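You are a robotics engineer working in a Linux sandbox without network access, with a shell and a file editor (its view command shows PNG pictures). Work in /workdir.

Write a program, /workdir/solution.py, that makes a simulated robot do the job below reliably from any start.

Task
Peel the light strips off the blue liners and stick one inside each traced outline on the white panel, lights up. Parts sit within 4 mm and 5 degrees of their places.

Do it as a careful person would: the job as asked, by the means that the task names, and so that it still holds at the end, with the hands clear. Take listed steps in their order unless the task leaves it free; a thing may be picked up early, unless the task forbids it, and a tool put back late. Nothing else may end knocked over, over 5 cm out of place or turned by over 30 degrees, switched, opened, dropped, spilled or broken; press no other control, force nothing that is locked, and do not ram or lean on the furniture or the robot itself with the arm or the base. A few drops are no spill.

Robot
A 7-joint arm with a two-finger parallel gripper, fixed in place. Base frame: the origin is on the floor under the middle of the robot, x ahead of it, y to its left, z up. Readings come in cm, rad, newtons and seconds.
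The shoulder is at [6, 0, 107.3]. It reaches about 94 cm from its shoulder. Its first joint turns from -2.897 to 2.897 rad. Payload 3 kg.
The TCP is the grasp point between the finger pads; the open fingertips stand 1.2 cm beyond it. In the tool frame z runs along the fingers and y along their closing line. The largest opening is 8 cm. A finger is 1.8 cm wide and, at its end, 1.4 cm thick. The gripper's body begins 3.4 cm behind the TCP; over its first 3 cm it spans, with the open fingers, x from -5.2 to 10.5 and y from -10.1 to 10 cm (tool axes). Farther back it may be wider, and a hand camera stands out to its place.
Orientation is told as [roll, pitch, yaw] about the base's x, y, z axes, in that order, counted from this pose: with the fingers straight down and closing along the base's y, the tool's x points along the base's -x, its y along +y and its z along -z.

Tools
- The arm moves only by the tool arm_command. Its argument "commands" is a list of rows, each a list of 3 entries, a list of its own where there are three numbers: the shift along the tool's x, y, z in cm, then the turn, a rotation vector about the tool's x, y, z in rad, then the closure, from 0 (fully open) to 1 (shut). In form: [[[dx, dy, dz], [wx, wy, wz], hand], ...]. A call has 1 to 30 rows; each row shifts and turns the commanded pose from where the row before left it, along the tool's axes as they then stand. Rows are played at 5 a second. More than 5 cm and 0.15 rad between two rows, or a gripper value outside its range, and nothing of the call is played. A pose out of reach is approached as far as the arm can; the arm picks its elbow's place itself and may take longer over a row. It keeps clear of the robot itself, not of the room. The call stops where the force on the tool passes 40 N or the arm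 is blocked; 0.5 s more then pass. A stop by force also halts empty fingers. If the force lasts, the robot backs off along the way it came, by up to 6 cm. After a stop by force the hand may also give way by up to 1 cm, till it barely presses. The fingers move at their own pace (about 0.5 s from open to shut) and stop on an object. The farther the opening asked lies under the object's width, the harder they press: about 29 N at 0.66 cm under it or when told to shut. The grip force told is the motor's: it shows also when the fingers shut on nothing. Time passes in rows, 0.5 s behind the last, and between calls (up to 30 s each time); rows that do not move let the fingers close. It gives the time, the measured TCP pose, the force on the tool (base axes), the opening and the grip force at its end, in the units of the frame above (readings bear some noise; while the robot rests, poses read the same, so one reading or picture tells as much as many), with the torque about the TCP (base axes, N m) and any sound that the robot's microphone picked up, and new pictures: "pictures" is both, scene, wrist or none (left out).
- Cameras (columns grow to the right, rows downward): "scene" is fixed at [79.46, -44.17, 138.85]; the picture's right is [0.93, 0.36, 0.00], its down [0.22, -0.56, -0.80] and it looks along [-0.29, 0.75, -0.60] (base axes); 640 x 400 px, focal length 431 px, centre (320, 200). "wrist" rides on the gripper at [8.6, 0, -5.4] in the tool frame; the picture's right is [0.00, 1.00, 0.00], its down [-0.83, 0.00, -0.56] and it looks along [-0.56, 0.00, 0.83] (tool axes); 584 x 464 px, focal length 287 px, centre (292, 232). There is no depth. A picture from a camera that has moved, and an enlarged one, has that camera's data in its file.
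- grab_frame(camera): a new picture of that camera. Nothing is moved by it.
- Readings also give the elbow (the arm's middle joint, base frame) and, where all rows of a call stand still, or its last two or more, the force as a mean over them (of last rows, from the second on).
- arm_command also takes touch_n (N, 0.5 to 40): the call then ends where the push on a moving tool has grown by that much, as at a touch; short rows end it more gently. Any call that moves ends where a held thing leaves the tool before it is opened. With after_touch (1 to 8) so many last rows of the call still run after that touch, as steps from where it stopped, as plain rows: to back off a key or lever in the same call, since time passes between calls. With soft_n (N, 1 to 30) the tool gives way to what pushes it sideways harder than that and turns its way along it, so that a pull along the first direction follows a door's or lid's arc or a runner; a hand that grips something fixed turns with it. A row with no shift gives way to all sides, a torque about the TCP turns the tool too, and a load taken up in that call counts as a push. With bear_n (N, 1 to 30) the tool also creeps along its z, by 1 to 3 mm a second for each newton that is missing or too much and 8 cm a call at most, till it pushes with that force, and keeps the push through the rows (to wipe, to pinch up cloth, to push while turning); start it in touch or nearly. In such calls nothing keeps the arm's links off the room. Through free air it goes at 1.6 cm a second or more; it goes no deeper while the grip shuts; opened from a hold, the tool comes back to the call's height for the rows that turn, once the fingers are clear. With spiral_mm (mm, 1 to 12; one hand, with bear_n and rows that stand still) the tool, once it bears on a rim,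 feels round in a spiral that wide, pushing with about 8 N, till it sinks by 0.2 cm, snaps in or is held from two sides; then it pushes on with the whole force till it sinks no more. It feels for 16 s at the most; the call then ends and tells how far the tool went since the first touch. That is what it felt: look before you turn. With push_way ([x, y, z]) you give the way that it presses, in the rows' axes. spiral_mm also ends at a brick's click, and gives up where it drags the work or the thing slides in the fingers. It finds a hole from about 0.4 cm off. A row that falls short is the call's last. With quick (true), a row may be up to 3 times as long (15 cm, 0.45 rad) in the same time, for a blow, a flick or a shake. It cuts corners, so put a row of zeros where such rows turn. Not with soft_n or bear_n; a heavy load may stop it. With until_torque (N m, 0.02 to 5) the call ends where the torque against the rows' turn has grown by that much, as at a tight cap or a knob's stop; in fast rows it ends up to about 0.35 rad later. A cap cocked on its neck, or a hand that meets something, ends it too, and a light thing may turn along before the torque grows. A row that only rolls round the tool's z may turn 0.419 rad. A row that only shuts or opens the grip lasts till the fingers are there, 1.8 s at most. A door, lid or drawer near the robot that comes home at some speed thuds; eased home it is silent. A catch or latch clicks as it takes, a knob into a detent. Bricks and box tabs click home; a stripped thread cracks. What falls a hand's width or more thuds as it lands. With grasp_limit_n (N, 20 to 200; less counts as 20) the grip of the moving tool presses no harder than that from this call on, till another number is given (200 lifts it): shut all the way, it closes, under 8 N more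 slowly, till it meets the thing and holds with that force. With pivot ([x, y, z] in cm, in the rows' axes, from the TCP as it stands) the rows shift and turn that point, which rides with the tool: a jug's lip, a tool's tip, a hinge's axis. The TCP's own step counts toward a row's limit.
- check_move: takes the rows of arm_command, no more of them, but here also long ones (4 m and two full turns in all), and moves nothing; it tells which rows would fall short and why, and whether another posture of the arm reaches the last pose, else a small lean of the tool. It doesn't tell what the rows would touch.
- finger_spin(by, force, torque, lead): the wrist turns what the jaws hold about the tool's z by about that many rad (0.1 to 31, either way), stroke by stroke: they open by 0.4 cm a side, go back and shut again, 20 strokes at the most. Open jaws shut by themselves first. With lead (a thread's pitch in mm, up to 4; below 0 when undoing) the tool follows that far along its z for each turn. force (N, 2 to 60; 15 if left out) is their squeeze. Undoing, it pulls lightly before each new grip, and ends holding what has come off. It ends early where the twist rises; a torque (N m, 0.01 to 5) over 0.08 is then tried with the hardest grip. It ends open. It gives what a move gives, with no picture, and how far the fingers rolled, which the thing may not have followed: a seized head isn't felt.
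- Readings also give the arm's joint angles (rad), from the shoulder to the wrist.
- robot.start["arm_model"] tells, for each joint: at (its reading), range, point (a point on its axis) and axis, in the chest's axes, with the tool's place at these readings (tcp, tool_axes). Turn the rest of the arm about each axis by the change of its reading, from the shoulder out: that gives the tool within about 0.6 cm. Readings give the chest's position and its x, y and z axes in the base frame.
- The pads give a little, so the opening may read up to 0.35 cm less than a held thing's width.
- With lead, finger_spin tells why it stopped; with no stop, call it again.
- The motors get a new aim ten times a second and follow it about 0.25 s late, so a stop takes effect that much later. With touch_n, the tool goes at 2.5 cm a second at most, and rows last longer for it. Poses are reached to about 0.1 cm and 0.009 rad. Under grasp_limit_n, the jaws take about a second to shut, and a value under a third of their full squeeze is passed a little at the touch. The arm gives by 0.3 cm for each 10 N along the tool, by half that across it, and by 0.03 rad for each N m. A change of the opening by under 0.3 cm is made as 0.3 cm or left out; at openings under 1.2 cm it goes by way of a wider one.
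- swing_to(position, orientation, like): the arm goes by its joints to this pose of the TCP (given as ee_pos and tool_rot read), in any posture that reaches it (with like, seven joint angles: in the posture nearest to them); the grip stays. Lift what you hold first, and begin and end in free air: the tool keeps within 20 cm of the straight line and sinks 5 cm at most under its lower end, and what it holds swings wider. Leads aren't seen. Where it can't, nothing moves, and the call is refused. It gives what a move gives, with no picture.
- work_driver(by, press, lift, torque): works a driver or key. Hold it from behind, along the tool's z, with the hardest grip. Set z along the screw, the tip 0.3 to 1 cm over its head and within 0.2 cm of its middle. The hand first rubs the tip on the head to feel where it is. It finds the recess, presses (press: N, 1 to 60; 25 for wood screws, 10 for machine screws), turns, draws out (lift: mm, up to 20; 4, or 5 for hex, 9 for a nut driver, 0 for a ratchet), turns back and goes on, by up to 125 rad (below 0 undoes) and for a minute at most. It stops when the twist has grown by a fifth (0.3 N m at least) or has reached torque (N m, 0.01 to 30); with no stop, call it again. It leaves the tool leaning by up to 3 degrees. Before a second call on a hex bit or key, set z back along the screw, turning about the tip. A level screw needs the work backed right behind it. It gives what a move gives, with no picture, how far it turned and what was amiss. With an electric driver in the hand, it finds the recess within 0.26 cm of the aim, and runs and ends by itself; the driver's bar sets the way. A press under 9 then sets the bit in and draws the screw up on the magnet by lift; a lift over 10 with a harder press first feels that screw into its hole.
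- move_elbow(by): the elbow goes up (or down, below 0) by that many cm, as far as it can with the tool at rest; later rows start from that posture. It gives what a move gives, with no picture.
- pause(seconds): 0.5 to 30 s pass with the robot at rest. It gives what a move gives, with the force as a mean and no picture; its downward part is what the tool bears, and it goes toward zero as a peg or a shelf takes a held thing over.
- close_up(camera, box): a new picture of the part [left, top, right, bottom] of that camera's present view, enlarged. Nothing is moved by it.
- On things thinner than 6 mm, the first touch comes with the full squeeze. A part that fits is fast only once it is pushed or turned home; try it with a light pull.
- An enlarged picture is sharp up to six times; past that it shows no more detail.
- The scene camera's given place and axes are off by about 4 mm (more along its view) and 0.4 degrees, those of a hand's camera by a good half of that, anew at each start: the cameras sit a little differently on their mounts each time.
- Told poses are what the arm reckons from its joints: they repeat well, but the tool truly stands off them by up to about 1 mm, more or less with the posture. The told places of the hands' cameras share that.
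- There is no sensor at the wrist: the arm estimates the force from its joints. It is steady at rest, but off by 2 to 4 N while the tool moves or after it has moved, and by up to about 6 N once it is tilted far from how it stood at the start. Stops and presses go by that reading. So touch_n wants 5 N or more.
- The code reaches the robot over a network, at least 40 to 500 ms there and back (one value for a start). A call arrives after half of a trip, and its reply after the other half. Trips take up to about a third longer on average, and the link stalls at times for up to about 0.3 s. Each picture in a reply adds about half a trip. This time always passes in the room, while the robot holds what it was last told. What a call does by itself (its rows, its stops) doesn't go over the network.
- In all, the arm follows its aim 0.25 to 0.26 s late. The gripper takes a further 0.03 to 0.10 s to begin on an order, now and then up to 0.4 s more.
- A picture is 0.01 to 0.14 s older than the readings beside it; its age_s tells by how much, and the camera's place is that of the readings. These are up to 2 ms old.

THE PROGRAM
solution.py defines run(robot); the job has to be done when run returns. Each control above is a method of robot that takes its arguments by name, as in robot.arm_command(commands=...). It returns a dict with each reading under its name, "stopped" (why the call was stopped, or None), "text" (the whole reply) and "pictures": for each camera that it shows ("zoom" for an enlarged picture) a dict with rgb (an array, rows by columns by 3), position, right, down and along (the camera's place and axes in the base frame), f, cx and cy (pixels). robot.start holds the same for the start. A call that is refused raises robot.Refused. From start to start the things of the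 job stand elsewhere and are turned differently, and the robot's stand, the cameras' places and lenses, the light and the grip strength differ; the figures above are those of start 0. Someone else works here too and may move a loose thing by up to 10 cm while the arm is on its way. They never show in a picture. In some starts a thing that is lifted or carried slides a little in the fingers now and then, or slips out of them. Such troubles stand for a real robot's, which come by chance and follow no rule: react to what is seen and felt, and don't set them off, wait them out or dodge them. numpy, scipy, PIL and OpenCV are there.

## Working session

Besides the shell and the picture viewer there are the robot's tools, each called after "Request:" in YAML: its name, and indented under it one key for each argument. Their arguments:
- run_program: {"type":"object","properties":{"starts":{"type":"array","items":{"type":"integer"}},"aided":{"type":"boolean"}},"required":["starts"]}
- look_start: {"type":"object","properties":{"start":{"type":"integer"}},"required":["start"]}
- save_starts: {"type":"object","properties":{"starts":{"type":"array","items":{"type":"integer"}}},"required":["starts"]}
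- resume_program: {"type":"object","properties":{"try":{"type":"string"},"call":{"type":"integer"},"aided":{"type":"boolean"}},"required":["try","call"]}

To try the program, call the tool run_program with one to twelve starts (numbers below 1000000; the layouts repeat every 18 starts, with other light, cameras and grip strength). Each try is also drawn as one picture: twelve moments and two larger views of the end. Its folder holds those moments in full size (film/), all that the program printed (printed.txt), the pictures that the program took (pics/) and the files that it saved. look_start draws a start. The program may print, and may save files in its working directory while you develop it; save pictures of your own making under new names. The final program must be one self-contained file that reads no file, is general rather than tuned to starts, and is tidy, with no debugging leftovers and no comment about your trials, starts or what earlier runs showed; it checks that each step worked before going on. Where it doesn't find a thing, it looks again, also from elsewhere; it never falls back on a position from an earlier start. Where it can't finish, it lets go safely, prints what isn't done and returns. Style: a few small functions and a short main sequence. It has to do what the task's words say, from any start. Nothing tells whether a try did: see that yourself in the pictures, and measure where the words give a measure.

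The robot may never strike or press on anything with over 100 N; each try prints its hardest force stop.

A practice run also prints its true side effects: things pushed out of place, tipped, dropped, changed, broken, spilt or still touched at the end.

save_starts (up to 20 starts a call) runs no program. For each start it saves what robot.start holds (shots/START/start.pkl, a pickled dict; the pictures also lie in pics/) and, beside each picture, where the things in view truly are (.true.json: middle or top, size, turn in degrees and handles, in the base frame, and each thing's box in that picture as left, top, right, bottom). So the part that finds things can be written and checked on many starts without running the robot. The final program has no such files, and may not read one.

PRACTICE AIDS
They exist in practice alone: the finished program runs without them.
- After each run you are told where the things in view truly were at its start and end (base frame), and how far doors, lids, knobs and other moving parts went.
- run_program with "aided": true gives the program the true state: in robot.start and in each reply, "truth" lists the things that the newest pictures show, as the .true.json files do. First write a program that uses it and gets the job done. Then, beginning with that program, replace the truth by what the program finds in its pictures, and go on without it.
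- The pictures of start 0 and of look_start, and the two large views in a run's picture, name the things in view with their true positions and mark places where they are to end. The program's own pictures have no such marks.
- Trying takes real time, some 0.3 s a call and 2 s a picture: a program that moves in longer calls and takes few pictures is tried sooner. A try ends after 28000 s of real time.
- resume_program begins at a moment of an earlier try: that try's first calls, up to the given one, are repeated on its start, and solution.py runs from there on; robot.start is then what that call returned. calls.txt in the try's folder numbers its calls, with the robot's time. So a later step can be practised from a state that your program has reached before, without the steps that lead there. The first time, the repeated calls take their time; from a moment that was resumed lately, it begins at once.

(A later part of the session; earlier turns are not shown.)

```bash
cd /workdir && ls . dev runs && cat dev/core.py
```

```text
.:
__pycache__
dev
pics
runs
shots
solution.py
start0

dev:
base.py
build.sh
chain.py
coarse.py
core.py
devtail.py
leds.py
ortho.py
outl.py
panels.json
truth.py

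runs:
002_start1
003_start1
004_start1
005_start1
006_start1
008_start0
008_start19
008_start2
008_start21
008_start23
008_start25
008_start27
008_start28
008_start29
008_start4
008_start6
008_start8
009_start1
"""Take the light strips off their liners and stick one inside each outline on the white panel.

Strips are recognised by their rows of yellow LEDs, outlines by their dark lines.
Lengths are in cm, angles in rad, and places in the base frame unless said otherwise.
"""
from dataclasses import dataclass, replace
from itertools import product

import cv2
import numpy as np
from scipy.optimize import least_squares, minimize
from scipy.spatial import cKDTree
from scipy.spatial.transform import Rotation

# The parts.
UNDERLINE, LONG, SHORT = 17, 7, 3                   # a strip's kind is its number of LEDs
LENGTH = {UNDERLINE: 28.0, LONG: 11.0, SHORT: 5.0}
NAME = {UNDERLINE: "underline", LONG: "long", SHORT: "short"}
WIDTH, HEIGHT = 1.2, 1.0
OUTLINE_MARGIN = 0.22                               # an outline runs this far outside its strip

# The robot.
UP = np.array([0.0, 0.0, 1.0])
FINGERS_DOWN = np.diag([-1.0, 1.0, -1.0])
CAMERA = np.array([8.6, 0.0, -5.4])                 # tool frame
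HAND_CORNERS = np.array([[x, y, -3.4] for x in (-5.2, 10.5) for y in (-10.1, 10.1)])
FINGER_TIP, FINGER_HALF_WIDTH, FINGER_THICKNESS = 1.2, 0.9, 1.4
FULL_OPENING = 8.0
TCP_TO_WRIST, WRIST_OFFSET, WRIST_REACH = 20.7, 8.8, 70.5

# The way of working.
TIP_GAP = 0.25                                      # fingertips stay this far above a strip's underside
GOOD_FIT, FAIR_FIT = 0.17, 0.3                      # how far a strip's ends may be from their places


class Setback(Exception):
    """A step did not work; the hand has to let go and look again."""


# ---------------------------------------------------------------- geometry

def heading(yaw):
    return np.array([np.cos(yaw), np.sin(yaw), 0.0])


def yaw_of(vector):
    return np.arctan2(vector[1], vector[0])


def wrap(angle):
    return (angle + np.pi) % (2 * np.pi) - np.pi


def turn(rotvec):
    return Rotation.from_rotvec(rotvec).as_matrix()


def turn_between(a, b):
    """The smallest rotation vector that takes the unit vector a to b."""
    normal = np.cross(a, b)
    return normal * np.arctan2(np.linalg.norm(normal), a @ b) / max(np.linalg.norm(normal), 1e-9)


def tool_axes(yaw, pitch=0.0, roll=0.0):
    """Tool axes with the camera facing along yaw; a positive pitch makes it look more steeply down."""
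    return Rotation.from_euler("xyz", [roll, pitch, yaw]).as_matrix() @ FINGERS_DOWN


def grid(centre, yaw, half_length, half_width, step):
    """A level, turned grid of points, as rows by columns by 3."""
    u, v = np.meshgrid(np.arange(-half_length, half_length, step), np.arange(-half_width, half_width, step))
    return centre + u[..., None] * heading(yaw) + v[..., None] * heading(yaw + np.pi / 2)


@dataclass(eq=False)
class Slab:
    """A flat rectangular thing, told by the middle of its top and its long axis."""
    centre: np.ndarray
    axis: np.ndarray
    length: float
    width: float

    @property
    def yaw(self):
        return yaw_of(self.axis)

    def at(self, along, across=0.0):
        return (self.centre + np.multiply.outer(along, self.axis)
                + np.multiply.outer(across, heading(self.yaw + np.pi / 2)))

    def local(self, points):
        offset = points - self.centre
        return offset @ heading(self.yaw), offset @ heading(self.yaw + np.pi / 2)

    def distance(self, points):
        """Level distance of points from the footprint, negative inside."""
        along, across = self.local(points)
        a, b = np.abs(along) - self.length / 2, np.abs(across) - self.width / 2
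        return np.hypot(np.maximum(a, 0), np.maximum(b, 0)) + np.minimum(np.maximum(a, b), 0)

    def rim(self):
        along = np.linspace(-0.5, 0.5, int(self.length * 8)) * self.length
        across = np.linspace(-0.5, 0.5, int(self.width * 8)) * self.width
        return np.concatenate([self.at(along, s * self.width / 2) for s in (-1, 1)]
                              + [self.at(s * self.length / 2, across) for s in (-1, 1)])


@dataclass(eq=False)
class Strip(Slab):
    """A light strip, or the place where one is to lie."""
    kind: int = LONG
    seen_from: float = 0.0

    @staticmethod
    def of(kind, centre, axis, seen_from=0.0):
        return Strip(np.array(centre), axis / np.linalg.norm(axis), LENGTH[kind], WIDTH, kind, seen_from)

    @property
    def slots(self):
        return np.arange(self.kind) - (self.kind - 1) / 2

    def leds(self, slots=None):
        return self.at((self.slots if slots is None else slots) * self.length / self.kind)

    def misfit(self, other):
        """How far its worse end is, on the level, from the matching end of the other."""
        ends = np.array([-0.5, 0.5]) * self.length
        apart = self.at(ends) - other.at(ends * np.copysign(1, self.axis @ other.axis))
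        return np.linalg.norm(apart[:, :2], axis=1).max()

    def moved(self, axes, shift):
        return replace(self, centre=axes @ self.centre + shift, axis=axes @ self.axis)


# ---------------------------------------------------------------- pictures

def project(pic, points):
    offset = points - pic["position"]
    scale = pic["f"] / np.maximum(offset @ pic["along"], 1e-3)
    return np.stack([pic["cx"] - 0.5 + scale * (offset @ pic["right"]),
                     pic["cy"] - 0.5 + scale * (offset @ pic["down"])], -1)


def on_level(pic, pixels, z):
    """Where the rays through these pixels meet the level z."""
    rays = (pic["along"] + (pixels[:, :1] + 0.5 - pic["cx"]) / pic["f"] * pic["right"]
            + (pixels[:, 1:] + 0.5 - pic["cy"]) / pic["f"] * pic["down"])
    return pic["position"] + rays * (z - pic["position"][2]) / np.minimum(rays[:, 2:], -0.05)


def in_view(pic, points):
    """Which points lie within the picture and are not hidden by the fingers."""
    u, v = np.moveaxis(project(pic, points), -1, 0)
    rows, columns = pic["rgb"].shape[:2]
    inside = (u > 2) & (u < columns - 3) & (v > 2) & (v < rows - 3)
    if "opening" not in pic:
        return inside
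    return inside & ((v < pic["cy"] + 0.255 * pic["f"]) | (np.abs(u - pic["cx"]) < 0.046 * pic["f"] * pic["opening"]))


def sample(pic, image, points):
    """The image's values at a grid of points, NaN where they are not in view."""
    pixels = project(pic, points).astype(np.float32)
    values = cv2.remap(image.astype(np.float32), pixels[..., 0], pixels[..., 1], cv2.INTER_LINEAR)
    return np.where(in_view(pic, points), values, np.nan)


def remounted(pic, mount):
    """The hand camera's picture with its place corrected by a shift and a turn in the tool frame."""
    tool = pic["tool"]
    axes = {name: turn(tool @ mount[3:]) @ pic[name] for name in ("right", "down", "along")}
    return dict(pic, position=pic["position"] + tool @ mount[:3], **axes)


def blue_mask(pic):
    hue, saturation, value = cv2.split(cv2.cvtColor(cv2.GaussianBlur(pic["rgb"], (0, 0), 1), cv2.COLOR_RGB2HSV))
    return (hue > 96) & (hue < 111) & (saturation > 105) & (value > 50)


def ink(pic):
    """How much darker each pixel is than its surroundings, for thin lines only."""
    grey = cv2.GaussianBlur(pic["rgb"].mean(2).astype(np.float32), (0, 0), 0.6)
    paper = cv2.morphologyEx(grey, cv2.MORPH_CLOSE, np.ones((7, 7)))
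    return (paper - grey) / (paper + 20)


def find_leds(pic):
    """Pixel centres and areas of the small yellow patches."""
    red, green, blue = cv2.split(np.log(cv2.GaussianBlur(pic["rgb"].astype(np.float32), (0, 0), 0.8) + 12))
    white = (np.abs(red - blue) < 0.3) & (np.abs(green - red) < 0.15) & (blue >= np.percentile(blue, 60))
    yellow = np.minimum(red, green) - blue
    yellow -= np.median(yellow[white]) if white.any() else 0
    yellow[(red - green > 0.28) | (green - red > 0.12)] = 0
    _, labels, boxes, _ = cv2.connectedComponentsWithStats((yellow > 0.075).astype(np.uint8))
    found = []
    for label, (x, y, w, h, area) in enumerate(boxes[1:], 1):
        box = np.s_[y:y + h, x:x + w]
        patch = np.where(labels[box] == label, yellow[box], 0)
        cut_off = min(x, y) == 0 or y + h == yellow.shape[0] or x + w == yellow.shape[1]
        if area >= 3 and max(w, h) < 50 and patch.max() > 0.11 and not cut_off:
            weight = np.clip(patch / patch.max() - 0.35, 0, 0.3) / 0.3
            rows, columns = np.mgrid[box]
            found.append([np.average(columns, weights=weight), np.average(rows, weights=weight), weight.sum()])
    found = np.array(found).reshape(-1, 3)
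    return found[:, :2], found[:, 2]


# ---------------------------------------------------------------- finding the strips

def led_rows(pic, z):
    """Whole rows of LEDs near the level z, each as (rough strip, its slots that were seen, their pixels)."""
    pixels = pic["leds"]
    if len(pixels) < SHORT:
        return []
    points = on_level(pic, pixels, z)
    tree, free = cKDTree(points), np.linalg.norm(points - pic["position"], axis=1) < 60
    apart = np.linalg.norm(points[:, None] - points, axis=2)
    rows = []
    for kind, length in LENGTH.items():
        span = length * (kind - 1) / kind
        for i, j in zip(*np.nonzero(np.triu(np.abs(apart / span - 1) < 0.15))):
            step = (points[j] - points[i]) / (kind - 1)
            miss, nearest = tree.query(points[i] + np.arange(-1, kind + 1)[:, None] * step)
            hit = (miss < 0.3) & free[nearest]
            whole = hit[1] and hit[-2] and not hit[0] and not hit[-1] and hit.sum() >= 0.8 * kind
            if whole and in_view(pic, np.array([points[i] - 1.2 * step, points[j] + 1.2 * step])).all():
                free[nearest[hit]] = False
                middle = (points[i] + points[j]) / 2
                strip = Strip.of(kind, middle, step, np.linalg.norm(middle - pic["position"]))
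                rows.append((strip, strip.slots[hit[1:-1]], pixels[nearest[hit]]))
    return rows


def nudged(strip, change):
    """The strip shifted by change[:3], with its axis bent sideways and upward by change[3:]."""
    axis = strip.axis + change[3] * heading(strip.yaw + np.pi / 2) + change[4] * UP
    return replace(strip, centre=strip.centre + change[:3], axis=axis / np.linalg.norm(axis))


def fit_strip(pic, guess, slots, pixels):
    """The pose near the guess whose LEDs fall on these pixels."""
    def residuals(change):
        seen = (project(pic, nudged(guess, change).leds(slots)) - pixels) / 0.3
        return np.concatenate([seen.ravel(), change[2:] / [0.4, 1.0, 0.04]])
    return nudged(guess, least_squares(residuals, np.zeros(5), method="lm").x)


def calibrate(pics, z):
    """The hand camera's mounting error that makes the views agree, and the strips that two or more of them show."""
    tracks = []
    for view, pic in enumerate(pics):
        for strip, slots, pixels in led_rows(pic, z):
            track = next((t for t in tracks if t[0].kind == strip.kind and t[0].misfit(strip) < 2.0), None)
            if track is None:
                tracks.append(track := (strip, []))
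            track[1].append((view, slots * np.sign(track[0].axis @ strip.axis), pixels))
    tracks = [t for t in tracks if len(t[1]) > 1]
    if len(tracks) < 3:
        raise Setback("too few strips were seen from several sides")

    def strips(x):
        return [nudged(t[0], change) for t, change in zip(tracks, x[6:].reshape(-1, 5))]

    def residuals(x):
        views = [remounted(pic, x[:6]) for pic in pics]
        seen = [(project(views[view], strip.leds(slots)) - pixels).ravel() / 0.3
                for strip, track in zip(strips(x), tracks) for view, slots, pixels in track[1]]
        return np.concatenate(seen + [x[:3] / 0.2, x[3:6] / 0.004])
    x = least_squares(residuals, np.zeros(6 + 5 * len(tracks)), loss="soft_l1", x_scale="jac", max_nfev=60).x
    return x[:6], strips(x)


def find_held(pic, guess, tcp):
    """The strip in the fingers, which may have slid or swung away from the guess; None if it is not there."""
    x, y, z = pic["tool"].T
    if len(pic["leds"]) < 2:
        return None
    tree = cKDTree(pic["leds"])
    slots = np.concatenate([guess.slots, guess.slots[[0, -1]] + [-1, 1]])
    slides = np.array(list(product(np.arange(-3, 3.01, 0.1), np.arange(-0.4, 1.01, 0.1))))
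    best = (0.0, None)
    for swing in np.arange(-0.5, 0.51, 0.02):
        swung = guess.moved(turn(swing * y), tcp - turn(swing * y) @ tcp)
        points = swung.leds(slots) + (slides @ [x, z])[:, None]
        rays = points - pic["position"]
        size = 0.47 * pic["f"] / (rays @ pic["along"])
        miss, nearest = tree.query(project(pic, points))
        area = size ** 2 * np.abs(rays @ turn(swing * y) @ z) / (rays @ pic["along"])
        hit = np.exp(-(miss / (0.5 * size)) ** 2 - (np.log(pic["led_areas"][nearest] / (area + 1e-3)) / 0.6) ** 2)
        shown = in_view(dict(pic, opening=FULL_OPENING), points) & (area > 25)
        score = ((hit - 0.3) * shown)[:, :-2].sum(1) - (hit * shown)[:, -2:].sum(1)
        score -= 0.15 * np.linalg.norm(slides, axis=1) + abs(swing)
        i = score.argmax()
        if score[i] > best[0]:
            used = (shown & (hit > 0.2))[i, :-2]
            found = replace(swung, centre=swung.centre + slides[i] @ [x, z])
            best = (score[i], (found, guess.slots[used], pic["leds"][nearest[i, :-2][used]]))
    return fit_strip(pic, *best[1]) if best[1] and len(best[1][1]) >= 2 else None


# ---------------------------------------------------------------- finding the panel and its outlines

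def find_blue(pics):
    """The middle of the blue that two pictures agree on, at the height where they agree best."""
    masks = [blue_mask(pic) for pic in pics]
    best = (0.2, None)
    for z in np.arange(40, 100, 0.5):
        points = grid(z * UP, 0, 110, 110, 1.0)
        votes = np.array([sample(pic, mask, points) for pic, mask in zip(pics, masks)])
        both = np.nan_to_num(votes.min(0))
        score = both.sum() / (np.nansum(votes.max(0)) + 100)
        if score > best[0]:
            blue = np.nan_to_num(np.fmin.reduce(votes)) > 0.5
            _, labels = cv2.connectedComponents(cv2.dilate(blue.astype(np.uint8), np.ones((5, 5))))
            best = (score, points[blue & (labels == np.bincount(labels.ravel(), both.ravel()).argmax())].mean(0))
    return best[1]


def find_panel(pic, blue):
    """The large white rectangle next to the blue, with its axis in the direction of reading."""
    step, inset = 0.25, 4.0
    points = grid(blue, 0, 60, 60, step)
    red = sample(pic, pic["rgb"][..., 0], points)
    level = cv2.threshold(red[np.isfinite(red)].astype(np.uint8), 0, 255, cv2.THRESH_OTSU)[0]
    white = cv2.morphologyEx((red > level).astype(np.uint8), cv2.MORPH_CLOSE, np.ones((3, 3)))
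    count, labels = cv2.connectedComponents((cv2.distanceTransform(white, cv2.DIST_L2, 5) * step > inset).astype(np.uint8))
< truncated lines 369-603 >
...    things += [self.panel] if strip.centre[2] - HEIGHT < self.panel.centre[2] - 0.3 else []
        points = np.concatenate([thing.rim() for thing in things] + [np.zeros((0, 3))])
        return points[strip.distance(points) < 6]

    def free_spot(self, strip):
        """The roomiest place on the liner, for putting a strip down and taking it anew."""
        others = [s.rim() for s in self.strips if s is not strip] + [self.panel.rim()]
        others = np.concatenate(others)
        spots = []
        for axis, span in ((self.liner.axis, strip.length), (np.cross(UP, self.liner.axis), WIDTH)):
            room = (self.liner.length - span) / 2 - 2
            if span == strip.length or strip.length < self.liner.width:
                spots += [Strip.of(strip.kind, self.liner.at(u) + HEIGHT * UP, axis) for u in np.arange(-room, room)]
        return max(spots, key=lambda s: min(s.distance(others).min(), 3.5) - 0.01 * np.linalg.norm(s.centre - strip.centre))


# ---------------------------------------------------------------- planning a grip

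@dataclass
class Grip:
    """A tool pose at a strip; the jaws span `width` of it and have `room` to either side of each finger."""
    position: np.ndarray
    axes: np.ndarray
    width: float
    room: float

    @property
    def opening(self):
        return self.width + 2 * np.clip(self.room, 0.2, 0.6)


def grip_at(strip, obstacles, by_ends, offset, sense, lean=(0.0, 0.0)):
    """The grip on a strip's sides, `offset` from its middle, or on its ends; `sense` (1 or -1) tells the hand's way round."""
    yaw = yaw_of(sense * strip.axis) + by_ends * np.pi / 2
    width = strip.length if by_ends else WIDTH
    point = strip.at(offset)
    along, across = Slab(point, heading(yaw), 0, 0).local(obstacles)
    beside = np.maximum(np.abs(along) - FINGER_HALF_WIDTH, 0)
    gap = np.abs(across) - width / 2 - FINGER_THICKNESS
    room = np.min(np.maximum(gap / 2, np.where(beside > 0, beside - 0.1, -np.inf)), initial=0.6)
    grip = Grip(point, tool_axes(yaw, *lean), width, room)
    dip = FINGER_HALF_WIDTH * abs(np.sin(lean[0])) + (grip.opening / 2 + FINGER_THICKNESS) * abs(np.sin(lean[1]))
    tip = point + (max(TIP_GAP, 0.1 + dip) - HEIGHT) * UP
    grip.position = tip - FINGER_TIP * grip.axes[:, 2]
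    return grip


def grip_cost(arm, bench, grip):
    """How awkward a grip is; infinite if the arm cannot take it."""
    hand = grip.position + HAND_CORNERS @ grip.axes.T
    if not arm.reaches(grip.position, grip.axes) or hand[:, 2].min() < bench.panel.centre[2] + HEIGHT + 0.5:
        return np.inf
    twist = arm.lean_and_yaw(grip.position, grip.axes)[1] - yaw_of(grip.position - arm.shoulder)
    along, across = bench.panel.local(hand)
    # The instruction card leans back from just behind the panel.
    toward_card = max(across.max() - bench.panel.width / 2 - 2.5, 0) * (np.abs(along).min() < bench.panel.length * 0.65)
    return 0.3 * abs(twist) + 3 * toward_card + 4 * (0.6 - grip.room) + 40 * max(0.25 - grip.room, 0)


@dataclass
class Plan:
    cost: float
    strip: Strip
    grip: Grip
    goal: Strip           # where the strip is to be put down, its axis pointing as the strip's will
    release: Grip


def plan_move(arm, bench, strip, goal, leaning=False):
    """The easiest way to take a strip and put it down at the goal; None if the arm reaches none."""
    here, there = bench.obstacles(strip), bench.obstacles(goal, ignore=strip)
    most = strip.length / 2 - 1.0
    holds = [(False, offset) for offset in np.arange(-most, most + 0.01, 0.5 if strip.kind != UNDERLINE else 1.0)]
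    holds += [(True, 0.0)] * (strip.kind == SHORT)
    leans = list(product(np.radians([-16, -8, 0, 8, 16]), np.radians([-10, -5, 0, 5, 10]))) if leaning else [(0.0, 0.0)]
    goals = [goal, replace(goal, axis=-goal.axis)]
    plans = []
    for (by_ends, offset), sense in product(holds, (1, -1)):
        releases = [(grip_at(g, there, by_ends, offset, sense), g) for g in goals]
        release, end = min(releases, key=lambda r: grip_cost(arm, bench, r[0]))
        cost = grip_cost(arm, bench, release) + 0.35 * abs(offset) + 1.0 * (strip.kind == SHORT and not by_ends)
        for lean in leans:
            grip = grip_at(strip, here, by_ends, offset, sense, lean)
            total = cost + grip_cost(arm, bench, grip) + 8 * abs(lean[0]) + 20 * abs(lean[1])
            plans.append(Plan(total, strip, grip, end, release))
    best = min(plans, key=lambda plan: plan.cost)
    return best if np.isfinite(best.cost) else None


def plan_for(arm, bench, strip, place):
    """Straight to the place, or by way of the liner where the strip lies too awkwardly for that."""
    direct = plan_move(arm, bench, strip, place)
    if direct and direct.cost < 3.5:
        return direct
    detour = plan_move(arm, bench, strip, bench.free_spot(strip), leaning=True)
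    if detour:
        detour.cost += 2.0
    return min((plan for plan in (direct, detour) if plan), key=lambda plan: plan.cost, default=None)


# ---------------------------------------------------------------- the steps of the job

def locate_panel(arm, pictures):
    """The panel's rough place, and the picture from above that shows it."""
    blue = find_blue([pictures["scene"], pictures["wrist"]])
    arm.rise_to(arm.shoulder[2] + 2)
    for bearing in yaw_of(arm.position - arm.shoulder) + np.array([0.0, -0.7, 0.7, -1.4, 1.4]):
        if blue is None and abs(bearing) < 2.4:
            blue = find_blue([arm.view_from(arm.shoulder + 45 * heading(bearing + side) + 14 * UP, bearing, 0.3)
                              for side in (-0.2, 0.2)])
    if blue is None:
        raise Setback("the liners were not found")
    bearing = yaw_of(blue - arm.shoulder)
    for side, out in ((0, 3), (0.2, 3), (-0.2, 3), (0, -6), (0.35, 8), (-0.35, 8)):
        camera = arm.shoulder + turn(side * UP) @ (blue - arm.shoulder + out * heading(bearing)) + 48 * UP
        pic = arm.view_from(camera, bearing + side, 0.3)
        panel = find_panel(pic, blue)
        if panel:
            return panel, pic
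    raise Setback("the panel was not found")


def view_over(arm, panel, along, across, height, yaw, pitch):
    """A picture from a place told in the panel's own frame."""
    return arm.view_from(panel.at(along, across) + height * UP, panel.yaw + np.pi / 2 + yaw, pitch)


def survey(arm, pictures):
    """Finds the panel, the liner, the outlines and the strips, and calibrates the hand camera on the way."""
    panel, overview = locate_panel(arm, pictures)
    views = ((-16, -16, 24, -1.5, 0.0), (28, -18, 30, -0.6, 0.3), (0, -16, 28, 0.0, 0.58), (-24, -16, 30, 0.5, 0.4),
             (16, -17, 24, 1.5, 0.0), (0, -27, 22, 0.0, -0.1))
    pics = [view_over(arm, panel, *view) for view in views]
    arm.mount, strips = calibrate(pics, panel.centre[2] + HEIGHT / 2)
    pics, overview = [remounted(pic, arm.mount) for pic in pics], remounted(overview, arm.mount)
    liner_z = np.percentile([strip.centre[2] for strip in strips], 75) - HEIGHT
    panel.centre[2] = liner_z + HEIGHT / 2
    close = []
    for across in (-9, -13, -6):
        for along in np.array([-0.27, 0, 0.27]) * panel.length:
            pic = view_over(arm, panel, along, across, 21, 0.0, 0.17)
            close.append(dict(pic, ink=ink(pic)))
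        panel.centre[2] = panel_height(close, panel)
        liner = find_liner(overview, panel, liner_z)
        panel = find_panel(overview, np.append(liner.centre[:2], panel.centre[2])) or panel
        places = find_outlines(close, panel)
        if len(places) >= len(strips):
            break
    bench = Bench(panel, liner, places, [replace(strip, seen_from=25.0) for strip in strips], np.zeros((0, 3)))
    for pic in [overview] + pics + close:
        bench.update(pic)
    return bench


def travel(arm, bench, position, axes, height):
    """Crosses the bench to a pose, with the TCP at least this high above the panel on the way."""
    z = bench.panel.centre[2] + height
    arm.rise_to(z)
    arm.move(np.append(position[:2], max(z, position[2])), axes)
    if position[2] < z - 0.3:
        arm.move(position, axes)


def inspect(arm, bench, strip, axes):
    """Looks closely at where a strip should lie; gives the strip of its kind that is there, if any."""
    back = max(strip.length / 2 - 6.0, 0) * axes[:, 0]
    position = strip.centre + back + max(6.5, 0.55 * strip.length) * UP
    for _ in range(20):
        if not arm.reaches(position, axes):
            position = position - heading(yaw_of(position - arm.shoulder)) + 0.7 * UP
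    for extra in (0, 6):
        travel(arm, bench, position + extra * UP + extra / 3 * axes[:, 0], axes, 5.0)
        near = [s for s in bench.update(arm.picture()) if s.kind == strip.kind and s.misfit(strip) < 2.0]
        if near:
            return min(near, key=strip.misfit)
    if strip in bench.strips:
        bench.strips.remove(strip)
    return None


def search(arm, bench, kind, near):
    """Looks over the bench, beginning near a point, until a strip of this kind turns up that is not in a place."""
    arm.open_to(FULL_OPENING)
    spots = [(along, across) for along in (-36, -18, 0, 18, 36, 50) for across in (-28, -12)]
    spots.sort(key=lambda spot: np.linalg.norm(bench.panel.at(spot[0], spot[1] + 8) - near))
    for along, across in spots:
        bench.update(view_over(arm, bench.panel, along, across, 27, -along / 70, 0.2))
        if bench.loose(kind):
            return True
    return False


def take(arm, bench, plan):
    """Grips a strip and lifts it; gives its pose in the tool frame."""
    grip = plan.grip
    arm.open_to(grip.opening)
    arm.move(grip.position + (HEIGHT + 0.6) * UP, grip.axes)
    if arm.feel_down_to(grip.position[2]):
        if arm.position[2] > grip.position[2] + 0.35:
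            raise Setback("a finger came down on something")
        arm.move(arm.position + 0.12 * UP)
    arm.open_to(0)
    bench.strips = [s for s in bench.strips if s.distance(plan.strip.centre) > -0.1]
    if abs(arm.opening - grip.width) > 0.55:
        raise Setback("the fingers did not find the strip")
    held = plan.strip.moved(arm.axes.T, -arm.axes.T @ arm.position)
    held.centre[1] = 0.0
    arm.rise_to(bench.panel.centre[2] + carry_height(held))
    return held


def carry_height(strip):
    return 4.0 + 2.5 * (strip.kind == UNDERLINE)


def pose_for(held, goal, axes):
    """The tool pose, nearest to these axes, that puts the held strip at the goal."""
    axes = turn(turn_between(axes @ held.axis, goal.axis)) @ axes
    return goal.centre - axes @ held.centre, axes


def put_down(arm, bench, held, goal, release):
    """Carries the held strip to the goal, checks its seat in the fingers, presses it on and lets go."""
    hover = bench.panel.centre[2] + carry_height(held)
    for _ in range(4):
        position, axes = pose_for(held, goal, release.axes)
        arm.move(np.append(position[:2], hover), axes)
        pic = arm.picture()
        found = find_held(pic, held.moved(arm.axes, arm.position), arm.position)
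        if found is None or arm.opening < release.width - 0.55:
            raise Setback("the strip is not in the fingers")
        before, held = held, found.moved(arm.axes.T, -arm.axes.T @ arm.position)
        if np.linalg.norm(held.at(np.array([-2, 2])) - before.at(np.array([-2, 2])), axis=1).max() < 0.3:
            break
    position, axes = pose_for(held, goal, release.axes)
    arm.move(position + (HEIGHT + 0.4) * UP, axes)
    arm.move(position + (HEIGHT + 0.2) * UP, axes)
    touched = arm.feel_down_to(position[2] - 0.6)
    if touched and arm.position[2] < position[2] + 0.45:
        arm.press()
    arm.open_to(min(release.opening, arm.opening + 0.9))
    bench.strips.append(replace(goal, seen_from=np.inf))
    arm.rise_to(hover)


def let_go(arm, bench):
    """Lowers whatever the fingers hold, opens them and lifts the hand clear."""
    if arm.closure == 1.0 and arm.opening > 0.5:
        arm.feel_down_to(bench.liner.centre[2] + FINGER_TIP - 0.2)
        arm.open_to(arm.opening + 0.8)
    arm.rise_to(bench.panel.centre[2] + 7)
    arm.open_to(max(arm.opening, 3.0))


def choose(arm, bench, place):
    """The plan for the strip that is meant for this place, or else for the handiest loose one."""
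    strip = bench.strip_at(place)
    if not strip and not bench.loose(place.kind) and not search(arm, bench, place.kind, arm.position):
        return None
    plans = [plan_for(arm, bench, s, place) for s in ([strip] if strip else bench.loose(place.kind))]
    return min((plan for plan in plans if plan), key=lambda plan: plan.cost, default=None)


def fill(arm, bench, place):
    """Works on one outline until a close look shows a strip inside it."""
    corrections = 0
    for _ in range(12):
        try:
            plan = choose(arm, bench, place)
            if plan is None:
                return False
            arm.rise_to(bench.panel.centre[2] + 5)
            arm.open_to(max(plan.grip.opening, 2.4))
            strip = inspect(arm, bench, plan.strip, plan.grip.axes)
            if strip is None:
                continue
            if strip.misfit(place) < (GOOD_FIT if corrections < 2 else FAIR_FIT):
                return True
            corrections += strip.misfit(place) < 2.0
            plan = plan_for(arm, bench, strip, place)
            if plan is None:
                continue
            held = take(arm, bench, plan)
            if arm.opening > plan.grip.width + 0.08 and plan.goal.misfit(place) < 0.1:
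                plan = plan_move(arm, bench, strip, bench.free_spot(strip)) or plan
            put_down(arm, bench, held, plan.goal, plan.release)
        except Setback as setback:
            print(f"{setback}; looking again")
            let_go(arm, bench)
    return False


def unfinished(arm, bench):
    """Looks over the whole panel and gives the outlines that have no strip well inside them."""
    arm.rise_to(bench.panel.centre[2] + 7)
    arm.open_to(FULL_OPENING)
    bench.strips = [s for s in bench.strips if bench.panel.distance(s.centre) > 0]
    for along in np.array([0.27, 0, -0.27]) * bench.panel.length:
        bench.update(view_over(arm, bench.panel, along, -9, 23, 0.0, 0.17))
    return [p for p in bench.places if not bench.strip_at(p) or bench.strip_at(p).misfit(p) > FAIR_FIT]


def run(robot):
    arm = Arm(robot)
    try:
        bench = survey(arm, robot.start["pictures"])
    except Setback as setback:
        print(f"Not done, no strip was stuck on: {setback}.")
        return
    todo = bench.places
    for _ in range(3):
        for place in todo:
            fill(arm, bench, place)
        todo = unfinished(arm, bench)
        if not todo:
            print(f"Done: {len(bench.places)} strips lie inside their outlines.")
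            return
    for place in todo:
        print(f"Not done: the {NAME[place.kind]} strip at {place.centre[:2].round(1)}.")
```

```bash
cd /workdir && cat dev/devtail.py dev/build.sh && grep -v "  cmd" runs/009_start1/log.txt | head -150
```

```text
# ======== development logging only ========
import pickle, time, builtins
_LOG = open("log.txt", "w")
np.set_printoptions(suppress=True, precision=2, linewidth=220)
_state = {"truth": None, "clock": 0, "n": 0, "pics": []}
def _log(*a):
    builtins.print(f"[{_state['n']} {_state['clock']:.0f}s]", *a, file=_LOG, flush=True)
def print(*a):
    _log("PRINT", *a); builtins.print(*[str(x)[:110] for x in a])
def _s(s):
    if s is None: return "None"
    return f"{s.kind}{s.centre} yaw {np.degrees(s.yaw):.1f} slope {np.degrees(s.axis[2]):.1f}"
def _t(s):
    T = _state["truth"]
    if not T or s is None: return ""
    T = [t for t in (T if isinstance(T, list) else T["things"]) if abs(t["size"][0] - s.length) < 0.1]
    if not T: return ""
    t = min(T, key=lambda t: np.linalg.norm(np.array(t["centre"]) - s.centre))
    return f" | err {s.centre - t['centre'] - [0,0,0.5]} {(np.degrees(s.yaw) - t['yaw'] + 90) % 180 - 90:.1f} tilt {t['tilt']}"
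class _Robot:
    def __init__(s, r): s.r = r; s.start = r.start; s.Refused = r.Refused
    def __getattr__(s, name):
        def call(**kw):
            rep = getattr(s.r, name)(**kw); _state["n"] += 1
            _state["clock"] = rep.get("clock", _state["clock"])
            if name == "grab_frame": _state["truth"] = rep.get("truth")
            if name == "arm_command":
                extra = rep["text"].split("chest axes")[1].split("\n")[1:]
                _log("  cmd", len(kw["commands"]), rep["ee_pos"], rep["tool_rot"], "F", rep["ft_force"], "op", rep["opening"], "q", rep["joint angles"], "|".join(extra)[:200])
            return rep
        return call
def _wrap(name, after):
    f = globals()[name]
    def g(*a, **k):
        t = time.process_time(); r = f(*a, **k); after(r, time.process_time() - t, *a, **k); return r
    globals()[name] = g
def _after_survey(b, dt, arm, *a):
    _log("SURVEY cpu", round(dt), "mount", arm.mount[:3], np.degrees(arm.mount[3:]), "panel", b.panel.centre, round(np.degrees(b.panel.yaw), 2), round(b.panel.length, 1), round(b.panel.width, 1), "liner", b.liner.centre, round(b.liner.length, 1), round(b.liner.width, 1), len(b.places), len(b.strips))
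    for p in b.places: _log("  PLACE", _s(p))
    for p in b.strips: _log("  STRIP", _s(p), _t(p))
    pickle.dump([(p.kind, p.centre, p.yaw) for p in b.places], open("places.pkl", "wb"))
_wrap("survey", _after_survey)
_wrap("inspect", lambda r, dt, arm, bench, strip, *a: _log("INSPECT", _s(r), _t(r), "misfit", r and round(min(r.misfit(p) for p in bench.places if p.kind == r.kind), 2), "map", len(bench.strips), "stray", len(bench.stray_leds)))
_wrap("find_held", lambda r, dt, pic, guess, tcp: _log("HELD", _s(r), _t(r), "slid", r and pic["tool"].T @ (r.centre - guess.centre), r and np.degrees(pic["tool"].T @ (r.axis - guess.axis))))
_take = take
def take(arm, bench, plan):
    _log("TAKE", _s(plan.strip), "cost", round(plan.cost, 1), "width", plan.grip.width, "room", round(plan.grip.room, 2), "offset", round(plan.strip.local(plan.grip.position)[0], 1), "z axis", plan.grip.axes[:, 2], "goal", _s(plan.goal), "room", round(plan.release.room, 2))
    return _take(arm, bench, plan)
_wrap("fill", lambda r, dt, arm, bench, place: _log("FILL", r, _s(place), "cpu", round(dt, 1)))
_wrap("unfinished", lambda r, dt, arm, bench: _log("UNFINISHED", len(r), np.array([bench.strip_at(p).misfit(p) if bench.strip_at(p) else -1 for p in bench.places])))
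_wrap("search", lambda r, dt, *a: _log("SEARCH", r))
_picture = Arm.picture
def _pic(self):
    p = _picture(self); _state["pics"].append(dict({k: v for k, v in p.items() if k != "rgb"}, call=_state["n"], truth=_state["truth"], tcp=self.position, png=cv2.imencode(".png", p["rgb"])[1])); return p
Arm.picture = _pic
_run = run
def run(robot):
    try: _run(_Robot(robot))
    finally: pickle.dump(_state["pics"], open("pics.pkl", "wb"))
#!/bin/bash
cd /workdir; cat dev/core.py dev/devtail.py > solution.py; python3 -m py_compile solution.py
[34 44s] SURVEY cpu 7 mount [-0.26 -0.03  0.3 ] [-0.07  0.04  0.23] panel [48.65 40.77 74.95] -45.25 54.0 21.1 liner [35.6  27.72 74.23] 53.3 13.0 13 12
[34 44s]   PLACE 7[34.49 57.77 75.95] yaw 60.8 slope 0.0
[34 44s]   PLACE 7[37.74 54.51 75.95] yaw 29.1 slope 0.0
[34 44s]   PLACE 7[40.98 51.26 75.95] yaw 60.8 slope 0.0
[34 44s]   PLACE 7[44.23 48.01 75.95] yaw 29.2 slope 0.0
[34 44s]   PLACE 7[48.84 43.41 75.95] yaw 44.8 slope 0.0
[34 44s]   PLACE 7[52.36 39.86 75.95] yaw 44.8 slope 0.0
[34 44s]   PLACE 7[55.61 36.6  75.95] yaw 77.0 slope 0.0
[34 44s]   PLACE 7[58.85 33.33 75.95] yaw 44.8 slope 0.0
[34 44s]   PLACE 3[61.39 23.88 75.95] yaw -45.1 slope 0.0
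[34 44s]   PLACE 3[68.35 30.78 75.95] yaw -45.2 slope 0.0
[34 44s]   PLACE 3[64.87 27.33 75.95] yaw 135.0 slope 0.0
[34 44s]   PLACE 7[62.4  29.81 75.95] yaw 44.8 slope 0.0
[34 44s]   PLACE 17[43.09 35.26 75.95] yaw -45.0 slope 0.0
[34 44s]   STRIP 7[47.14  6.14 75.26] yaw -32.1 slope 1.0  | err [-0.06  0.04  0.06] -0.1 tilt 8
[34 44s]   STRIP 17[68.09 12.85 75.21] yaw 44.9 slope 0.1  | err [ 0.09 -0.05 -0.09] -0.1 tilt 0
[34 44s]   STRIP 7[69.73  5.92 74.98] yaw 41.7 slope -0.4  | err [ 0.03  0.02 -0.02] -0.3 tilt 0
[34 44s]   STRIP 7[10.09 46.84 74.95] yaw 79.2 slope 0.4  | err [ 0.09  0.04 -0.05] 0.2 tilt 0
[34 44s]   STRIP 7[31.06 32.18 75.22] yaw 45.0 slope -0.2  | err [ 0.06 -0.02 -0.08] 0.0 tilt 0
[34 44s]   STRIP 7[34.04 29.2  75.21] yaw 44.9 slope -0.0  | err [ 0.04  0.   -0.09] -0.1 tilt 0
[34 44s]   STRIP 7[28.1  35.17 75.18] yaw 44.7 slope 0.4  | err [-0.    0.07 -0.12] -0.3 tilt 0
[34 44s]   STRIP 7[45.89 17.3  75.2 ] yaw 44.8 slope -0.1  | err [-0.01 -0.   -0.1 ] -0.2 tilt 0
[34 44s]   STRIP 7[39.96 23.25 75.22] yaw 44.9 slope -0.0  | err [-0.04 -0.05 -0.08] -0.1 tilt 0
[34 44s]   STRIP 3[25.13 38.15 75.19] yaw 44.8 slope 0.1  | err [ 0.03  0.05 -0.11] -0.2 tilt 0
[34 44s]   STRIP 3[37.02 26.24 75.15] yaw 44.9 slope 0.3  | err [ 0.02  0.04 -0.15] -0.1 tilt 0
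[34 44s]   STRIP 3[51.23 16.22 75.15] yaw 52.4 slope 0.1  | err [ 0.03 -0.08 -0.15] 0.4 tilt 0
[38 54s] INSPECT 7[34.04 29.18 75.21] yaw 44.9 slope 0.1  | err [ 0.04 -0.02 -0.09] -0.1 tilt 0 misfit 20.53 map 12 stray 0
[38 54s] TAKE 7[34.04 29.18 75.21] yaw 44.9 slope 0.1 cost 0.0 width 1.2 room 0.6 offset 0.0 z axis [ 0.  0. -1.] goal 7[34.49 57.77 75.95] yaw 60.8 slope 0.0 room 0.6
[45 63s] HELD 7[34.57 57.78 78.33] yaw 60.8 slope 0.2  | err [ 0.07 -0.02 -0.07] -0.2 tilt 0 slid [ 0.01 -0.07  0.04] [ 0.   -0.11 -0.14]
[56 76s] INSPECT 7[34.47 57.8  75.91] yaw 60.8 slope 0.1  | err [-0.03  0.   -0.09] -0.2 tilt 0 misfit 0.04 map 12 stray 0
[56 76s] FILL True 7[34.49 57.77 75.95] yaw 60.8 slope 0.0 cpu 0.6
[59 79s] INSPECT 7[10.05 46.78 74.91] yaw 79.3 slope 0.1  | err [ 0.05 -0.02 -0.09] 0.3 tilt 0 misfit 28.09 map 12 stray 6
[59 79s] TAKE 7[10.05 46.78 74.91] yaw 79.3 slope 0.1 cost 0.2 width 1.2 room 0.6 offset 0.0 z axis [ 0.  0. -1.] goal 7[37.74 54.51 75.95] yaw 29.1 slope 0.0 room 0.6
[66 88s] HELD 7[37.83 54.54 78.49] yaw 28.8 slope 0.2  | err [ 0.03 -0.06 -0.11] -0.2 tilt 0 slid [-0.07 -0.03  0.  ] [ 0.   -0.05 -0.19]
[77 101s] INSPECT 7[37.68 54.52 75.91] yaw 29.2 slope 0.0  | err [-0.02  0.02 -0.09] 0.2 tilt 0 misfit 0.07 map 12 stray 0
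[77 101s] FILL True 7[37.74 54.51 75.95] yaw 29.1 slope 0.0 cpu 0.6
[80 104s] INSPECT 7[31.06 32.18 75.21] yaw 44.9 slope 0.1  | err [ 0.06 -0.02 -0.09] -0.1 tilt 0 misfit 20.98 map 12 stray 0
[80 104s] TAKE 7[31.06 32.18 75.21] yaw 44.9 slope 0.1 cost 0.1 width 1.2 room 0.6 offset 0.0 z axis [ 0.  0. -1.] goal 7[40.98 51.26 75.95] yaw 60.8 slope 0.0 room 0.6
[87 113s] HELD 7[41.03 51.23 78.33] yaw 60.6 slope 0.0  | err [ 0.03 -0.07 -0.07] -0.4 tilt 0 slid [ 0.02 -0.02  0.02] [-0.   -0.06  0.02]
[98 126s] INSPECT 7[40.99 51.27 75.9 ] yaw 60.9 slope 0.0  | err [-0.01 -0.03 -0.1 ] -0.1 tilt 0 misfit 0.02 map 12 stray 1
[98 126s] FILL True 7[40.98 51.26 75.95] yaw 60.8 slope 0.0 cpu 0.6
[101 129s] INSPECT 7[39.98 23.23 75.23] yaw 44.9 slope 0.1  | err [-0.02 -0.07 -0.07] -0.1 tilt 0 misfit 20.73 map 12 stray 0
[101 129s] TAKE 7[39.98 23.23 75.23] yaw 44.9 slope 0.1 cost 0.2 width 1.2 room 0.6 offset 0.0 z axis [ 0.  0. -1.] goal 7[44.23 48.01 75.95] yaw 29.2 slope 0.0 room 0.6
[108 138s] HELD 7[44.3  48.02 78.46] yaw 29.2 slope -0.0  | err [-0.    0.02 -0.14] 0.2 tilt 0 slid [-0.01 -0.04  0.01] [-0.    0.04 -0.01]
[119 151s] INSPECT 7[44.22 48.01 75.94] yaw 29.1 slope -0.0  | err [ 0.02  0.01 -0.06] 0.1 tilt 0 misfit 0.02 map 12 stray 0
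[119 151s] FILL True 7[44.23 48.01 75.95] yaw 29.2 slope 0.0 cpu 0.5
[122 154s] INSPECT 7[28.1  35.14 75.22] yaw 44.9 slope 0.0  | err [-0.    0.04 -0.08] -0.1 tilt 0 misfit 20.73 map 12 stray 4
[122 154s] TAKE 7[28.1  35.14 75.22] yaw 44.9 slope 0.0 cost 0.1 width 1.2 room 0.6 offset 0.0 z axis [ 0.  0. -1.] goal 7[48.84 43.41 75.95] yaw 44.8 slope 0.0 room 0.6
[129 163s] HELD 7[48.86 43.37 78.44] yaw 44.9 slope 0.4  | err [-0.04 -0.03 -0.16] -0.1 tilt 0 slid [-0.   -0.03  0.01] [ 0.   -0.   -0.19]
[140 176s] INSPECT 7[48.84 43.43 75.93] yaw 44.3 slope 0.1  | err [ 0.04 -0.07 -0.07] 0.3 tilt 0 misfit 0.06 map 12 stray 5
[140 176s] FILL True 7[48.84 43.41 75.95] yaw 44.8 slope 0.0 cpu 0.5
[143 180s] INSPECT 7[45.91 17.32 75.2 ] yaw 44.9 slope 0.1  | err [ 0.01  0.02 -0.1 ] -0.1 tilt 0 misfit 20.59 map 12 stray 0
[143 180s] TAKE 7[45.91 17.32 75.2 ] yaw 44.9 slope 0.1 cost 0.1 width 1.2 room 0.6 offset 0.0 z axis [ 0.  0. -1.] goal 7[52.36 39.86 75.95] yaw 44.8 slope 0.0 room 0.6
[150 188s] HELD 7[52.46 39.8  78.47] yaw 44.7 slope 0.0  | err [ 0.06 -0.   -0.13] -0.3 tilt 0 slid [-0.   -0.04  0.02] [-0.   -0.02 -0.06]
[161 202s] INSPECT 7[52.32 39.77 75.91] yaw 44.6 slope -0.0  | err [ 0.02 -0.03 -0.09] -0.4 tilt 0 misfit 0.11 map 12 stray 1
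[161 202s] FILL True 7[52.36 39.86 75.95] yaw 44.8 slope 0.0 cpu 0.5
[164 206s] INSPECT 7[69.74  5.93 74.92] yaw 41.9 slope -0.0  | err [ 0.04  0.03 -0.08] -0.1 tilt 0 misfit 25.24 map 12 stray 0
[164 206s] TAKE 7[69.74  5.93 74.92] yaw 41.9 slope -0.0 cost 0.4 width 1.2 room 0.6 offset 0.0 z axis [ 0.  0. -1.] goal 7[55.61 36.6  75.95] yaw 77.0 slope 0.0 room 0.6
[171 215s] HELD 7[55.68 36.58 78.52] yaw 76.8 slope 0.0  | err [-0.02 -0.02 -0.08] -0.2 tilt 0 slid [ 0.02 -0.03  0.03] [ 0.   -0.04 -0.24]
[182 228s] INSPECT 7[55.59 36.64 75.92] yaw 77.0 slope 0.2  | err [-0.01  0.04 -0.08] 0.0 tilt 0 misfit 0.05 map 12 stray 6
[182 228s] FILL True 7[55.61 36.6  75.95] yaw 77.0 slope 0.0 cpu 0.5
[185 233s] INSPECT 7[47.16  6.09 75.16] yaw -31.9 slope 1.7  | err [-0.04 -0.01 -0.04] 0.1 tilt 8 misfit 33.75 map 11 stray 3
[185 233s] TAKE 7[47.16  6.09 75.16] yaw -31.9 slope 1.7 cost 0.4 width 1.2 room 0.6 offset 0.5 z axis [ 0.  0. -1.] goal 7[58.85 33.33 75.95] yaw 44.8 slope 0.0 room 0.6
[192 243s] HELD 7[58.74 33.31 78.61] yaw 44.8 slope -0.0  | err [ 0.04  0.01 -0.09] -0.2 tilt 3 slid [ 0.04 -0.01 -0.04] [-0.    0.    0.13]
[203 256s] INSPECT 7[58.83 33.32 75.9 ] yaw 44.8 slope 0.1  | err [ 0.03  0.02 -0.1 ] -0.2 tilt 0 misfit 0.02 map 11 stray 4
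[203 256s] FILL True 7[58.85 33.33 75.95] yaw 44.8 slope 0.0 cpu 0.4
[207 262s] INSPECT 3[25.13 38.08 75.23] yaw -135.2 slope -0.2  | err [ 0.03 -0.02 -0.07] -0.2 tilt 0 misfit 40.35 map 11 stray 3
[207 262s] TAKE 3[25.13 38.08 75.23] yaw -135.2 slope -0.2 cost 0.5 width 5.0 room 0.6 offset 0.0 z axis [ 0.  0. -1.] goal 3[61.39 23.88 75.95] yaw 134.9 slope -0.0 room 0.6
[214 273s] HELD 3[61.42 23.88 78.57] yaw 134.8 slope -0.3  | err [ 0.02 -0.02 -0.13] -0.2 tilt 0 slid [ 0.01 -0.03  0.01] [-0.24 -0.    0.15]
[225 286s] INSPECT 3[61.35 23.93 75.92] yaw 135.0 slope -0.1  | err [ 0.05 -0.07 -0.08] -0.0 tilt 0 misfit 0.07 map 11 stray 0
[225 286s] FILL True 3[61.39 23.88 75.95] yaw -45.1 slope 0.0 cpu 0.4
[228 291s] INSPECT 3[37.02 26.22 75.18] yaw -134.8 slope -0.3  | err [ 0.02  0.02 -0.12] 0.2 tilt 0 misfit 28.0 map 12 stray 1
[228 291s] TAKE 3[37.02 26.22 75.18] yaw -134.8 slope -0.3 cost 0.5 width 5.0 room 0.6 offset 0.0 z axis [ 0.  0. -1.] goal 3[68.35 30.78 75.95] yaw -45.2 slope 0.0 room 0.6
[235 301s] HELD 3[68.32 30.69 78.45] yaw -45.5 slope 0.4  | err [ 0.02 -0.01 -0.15] -0.5 tilt 0 slid [ 0.07 -0.04 -0.  ] [ 0.17 -0.   -0.19]
[246 314s] INSPECT 3[68.39 30.82 75.93] yaw 134.8 slope -0.2  | err [-0.01  0.02 -0.07] -0.2 tilt 0 misfit 0.06 map 12 stray 8
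[246 314s] FILL True 3[68.35 30.78 75.95] yaw -45.2 slope 0.0 cpu 0.3
[250 320s] INSPECT 3[51.23 16.27 75.2 ] yaw 52.5 slope 0.1  | err [ 0.03 -0.03 -0.1 ] 0.5 tilt 0 misfit 15.55 map 12 stray 1
[250 320s] TAKE 3[51.23 16.27 75.2 ] yaw 52.5 slope 0.1 cost 1.2 width 5.0 room 0.4 offset 0.0 z axis [ 0.  0. -1.] goal 3[64.87 27.33 75.95] yaw 135.0 slope 0.0 room 0.6
[258 332s] HELD 3[64.87 27.15 78.48] yaw 135.1 slope 0.1  | err [-0.03 -0.05 -0.12] 0.1 tilt 0 slid [ 0.12 -0.05 -0.02] [ 0.25 -0.   -0.11]
[269 344s] INSPECT 3[64.87 27.37 75.91] yaw 134.9 slope 0.2  | err [ 0.07 -0.03 -0.09] -0.1 tilt 0 misfit 0.04 map 12 stray 3
[269 344s] FILL True 3[64.87 27.33 75.95] yaw 135.0 slope 0.0 cpu 0.3
[298 385s] SEARCH True
[302 390s] INSPECT 7[21.34 52.9  75.14] yaw 103.2 slope -1.7  | err [ 0.04  0.   -0.06] 0.2 tilt 4 misfit 17.62 map 12 stray 0
[302 390s] TAKE 7[21.34 52.9  75.14] yaw 103.2 slope -1.7 cost 1.2 width 1.2 room 0.57 offset 2.5 z axis [ 0.  0. -1.] goal 7[62.4  29.81 75.95] yaw 44.8 slope 0.0 room 0.6
[310 402s] HELD 7[62.51 29.9  78.64] yaw 44.6 slope -0.1  | err [ 0.01 -0.   -0.06] -0.4 tilt 1 slid [-0.01 -0.06  0.02] [ 0.01 -0.45  0.19]
[321 414s] INSPECT 7[62.35 29.88 75.92] yaw 45.3 slope 0.1  | err [ 0.05 -0.02 -0.08] 0.3 tilt 0 misfit 0.13 map 12 stray 6
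[321 414s] FILL True 7[62.4  29.81 75.95] yaw 44.8 slope 0.0 cpu 1.0
[326 420s] SEARCH True
[330 424s] INSPECT 17[68.07 12.86 75.23] yaw 44.9 slope 0.1  | err [ 0.07 -0.04 -0.07] -0.1 tilt 0 misfit 49.01 map 13 stray 0
[330 424s] TAKE 17[68.07 12.86 75.23] yaw 44.9 slope 0.1 cost 0.6 width 1.2 room 0.6 offset 0.0 z axis [ 0.  0. -1.] goal 17[43.09 35.26 75.95] yaw -45.0 slope 0.0 room 0.6
[337 435s] HELD 17[43.34 35.07 80.88] yaw -44.8 slope 4.9  | err [ 0.14 -0.13 -0.22] 0.2 tilt 0 slid [-0.24 -0.02  0.1 ] [ 0.21 -0.08 -4.95]
[340 438s] HELD 17[42.98 35.38 81.17] yaw -45.1 slope -1.5  | err [ 0.08 -0.02  0.07] -0.1 tilt 5 slid [ 0.2   0.05 -0.23] [-0.11  0.01  1.51]
[343 440s] HELD 17[43.23 35.17 80.84] yaw -45.1 slope 1.6  | err [ 0.23 -0.13 -0.16] -0.1 tilt 3 slid [-0.18 -0.01  0.21] [ 0.1   0.02 -1.45]
[346 443s] HELD 17[42.97 35.36 81.13] yaw -45.1 slope -1.5  | err [ 0.07 -0.04  0.03] -0.1 tilt 5 slid [ 0.18  0.02 -0.18] [-0.1  -0.03  1.47]
[356 455s] INSPECT 17[43.11 35.23 75.91] yaw -45.0 slope 0.0  | err [ 0.01 -0.07 -0.09] -0.0 tilt 0 misfit 0.04 map 13 stray 2
[356 455s] FILL True 17[43.09 35.26 75.95] yaw -45.0 slope 0.0 cpu 2.4
[366 467s] UNFINISHED 0 [0.07 0.05 0.04 0.03 0.08 0.13 0.01 0.01 0.08 0.04 0.06 0.11 0.03]
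[366 467s] PRINT Done: 13 strips lie inside their outlines.
```

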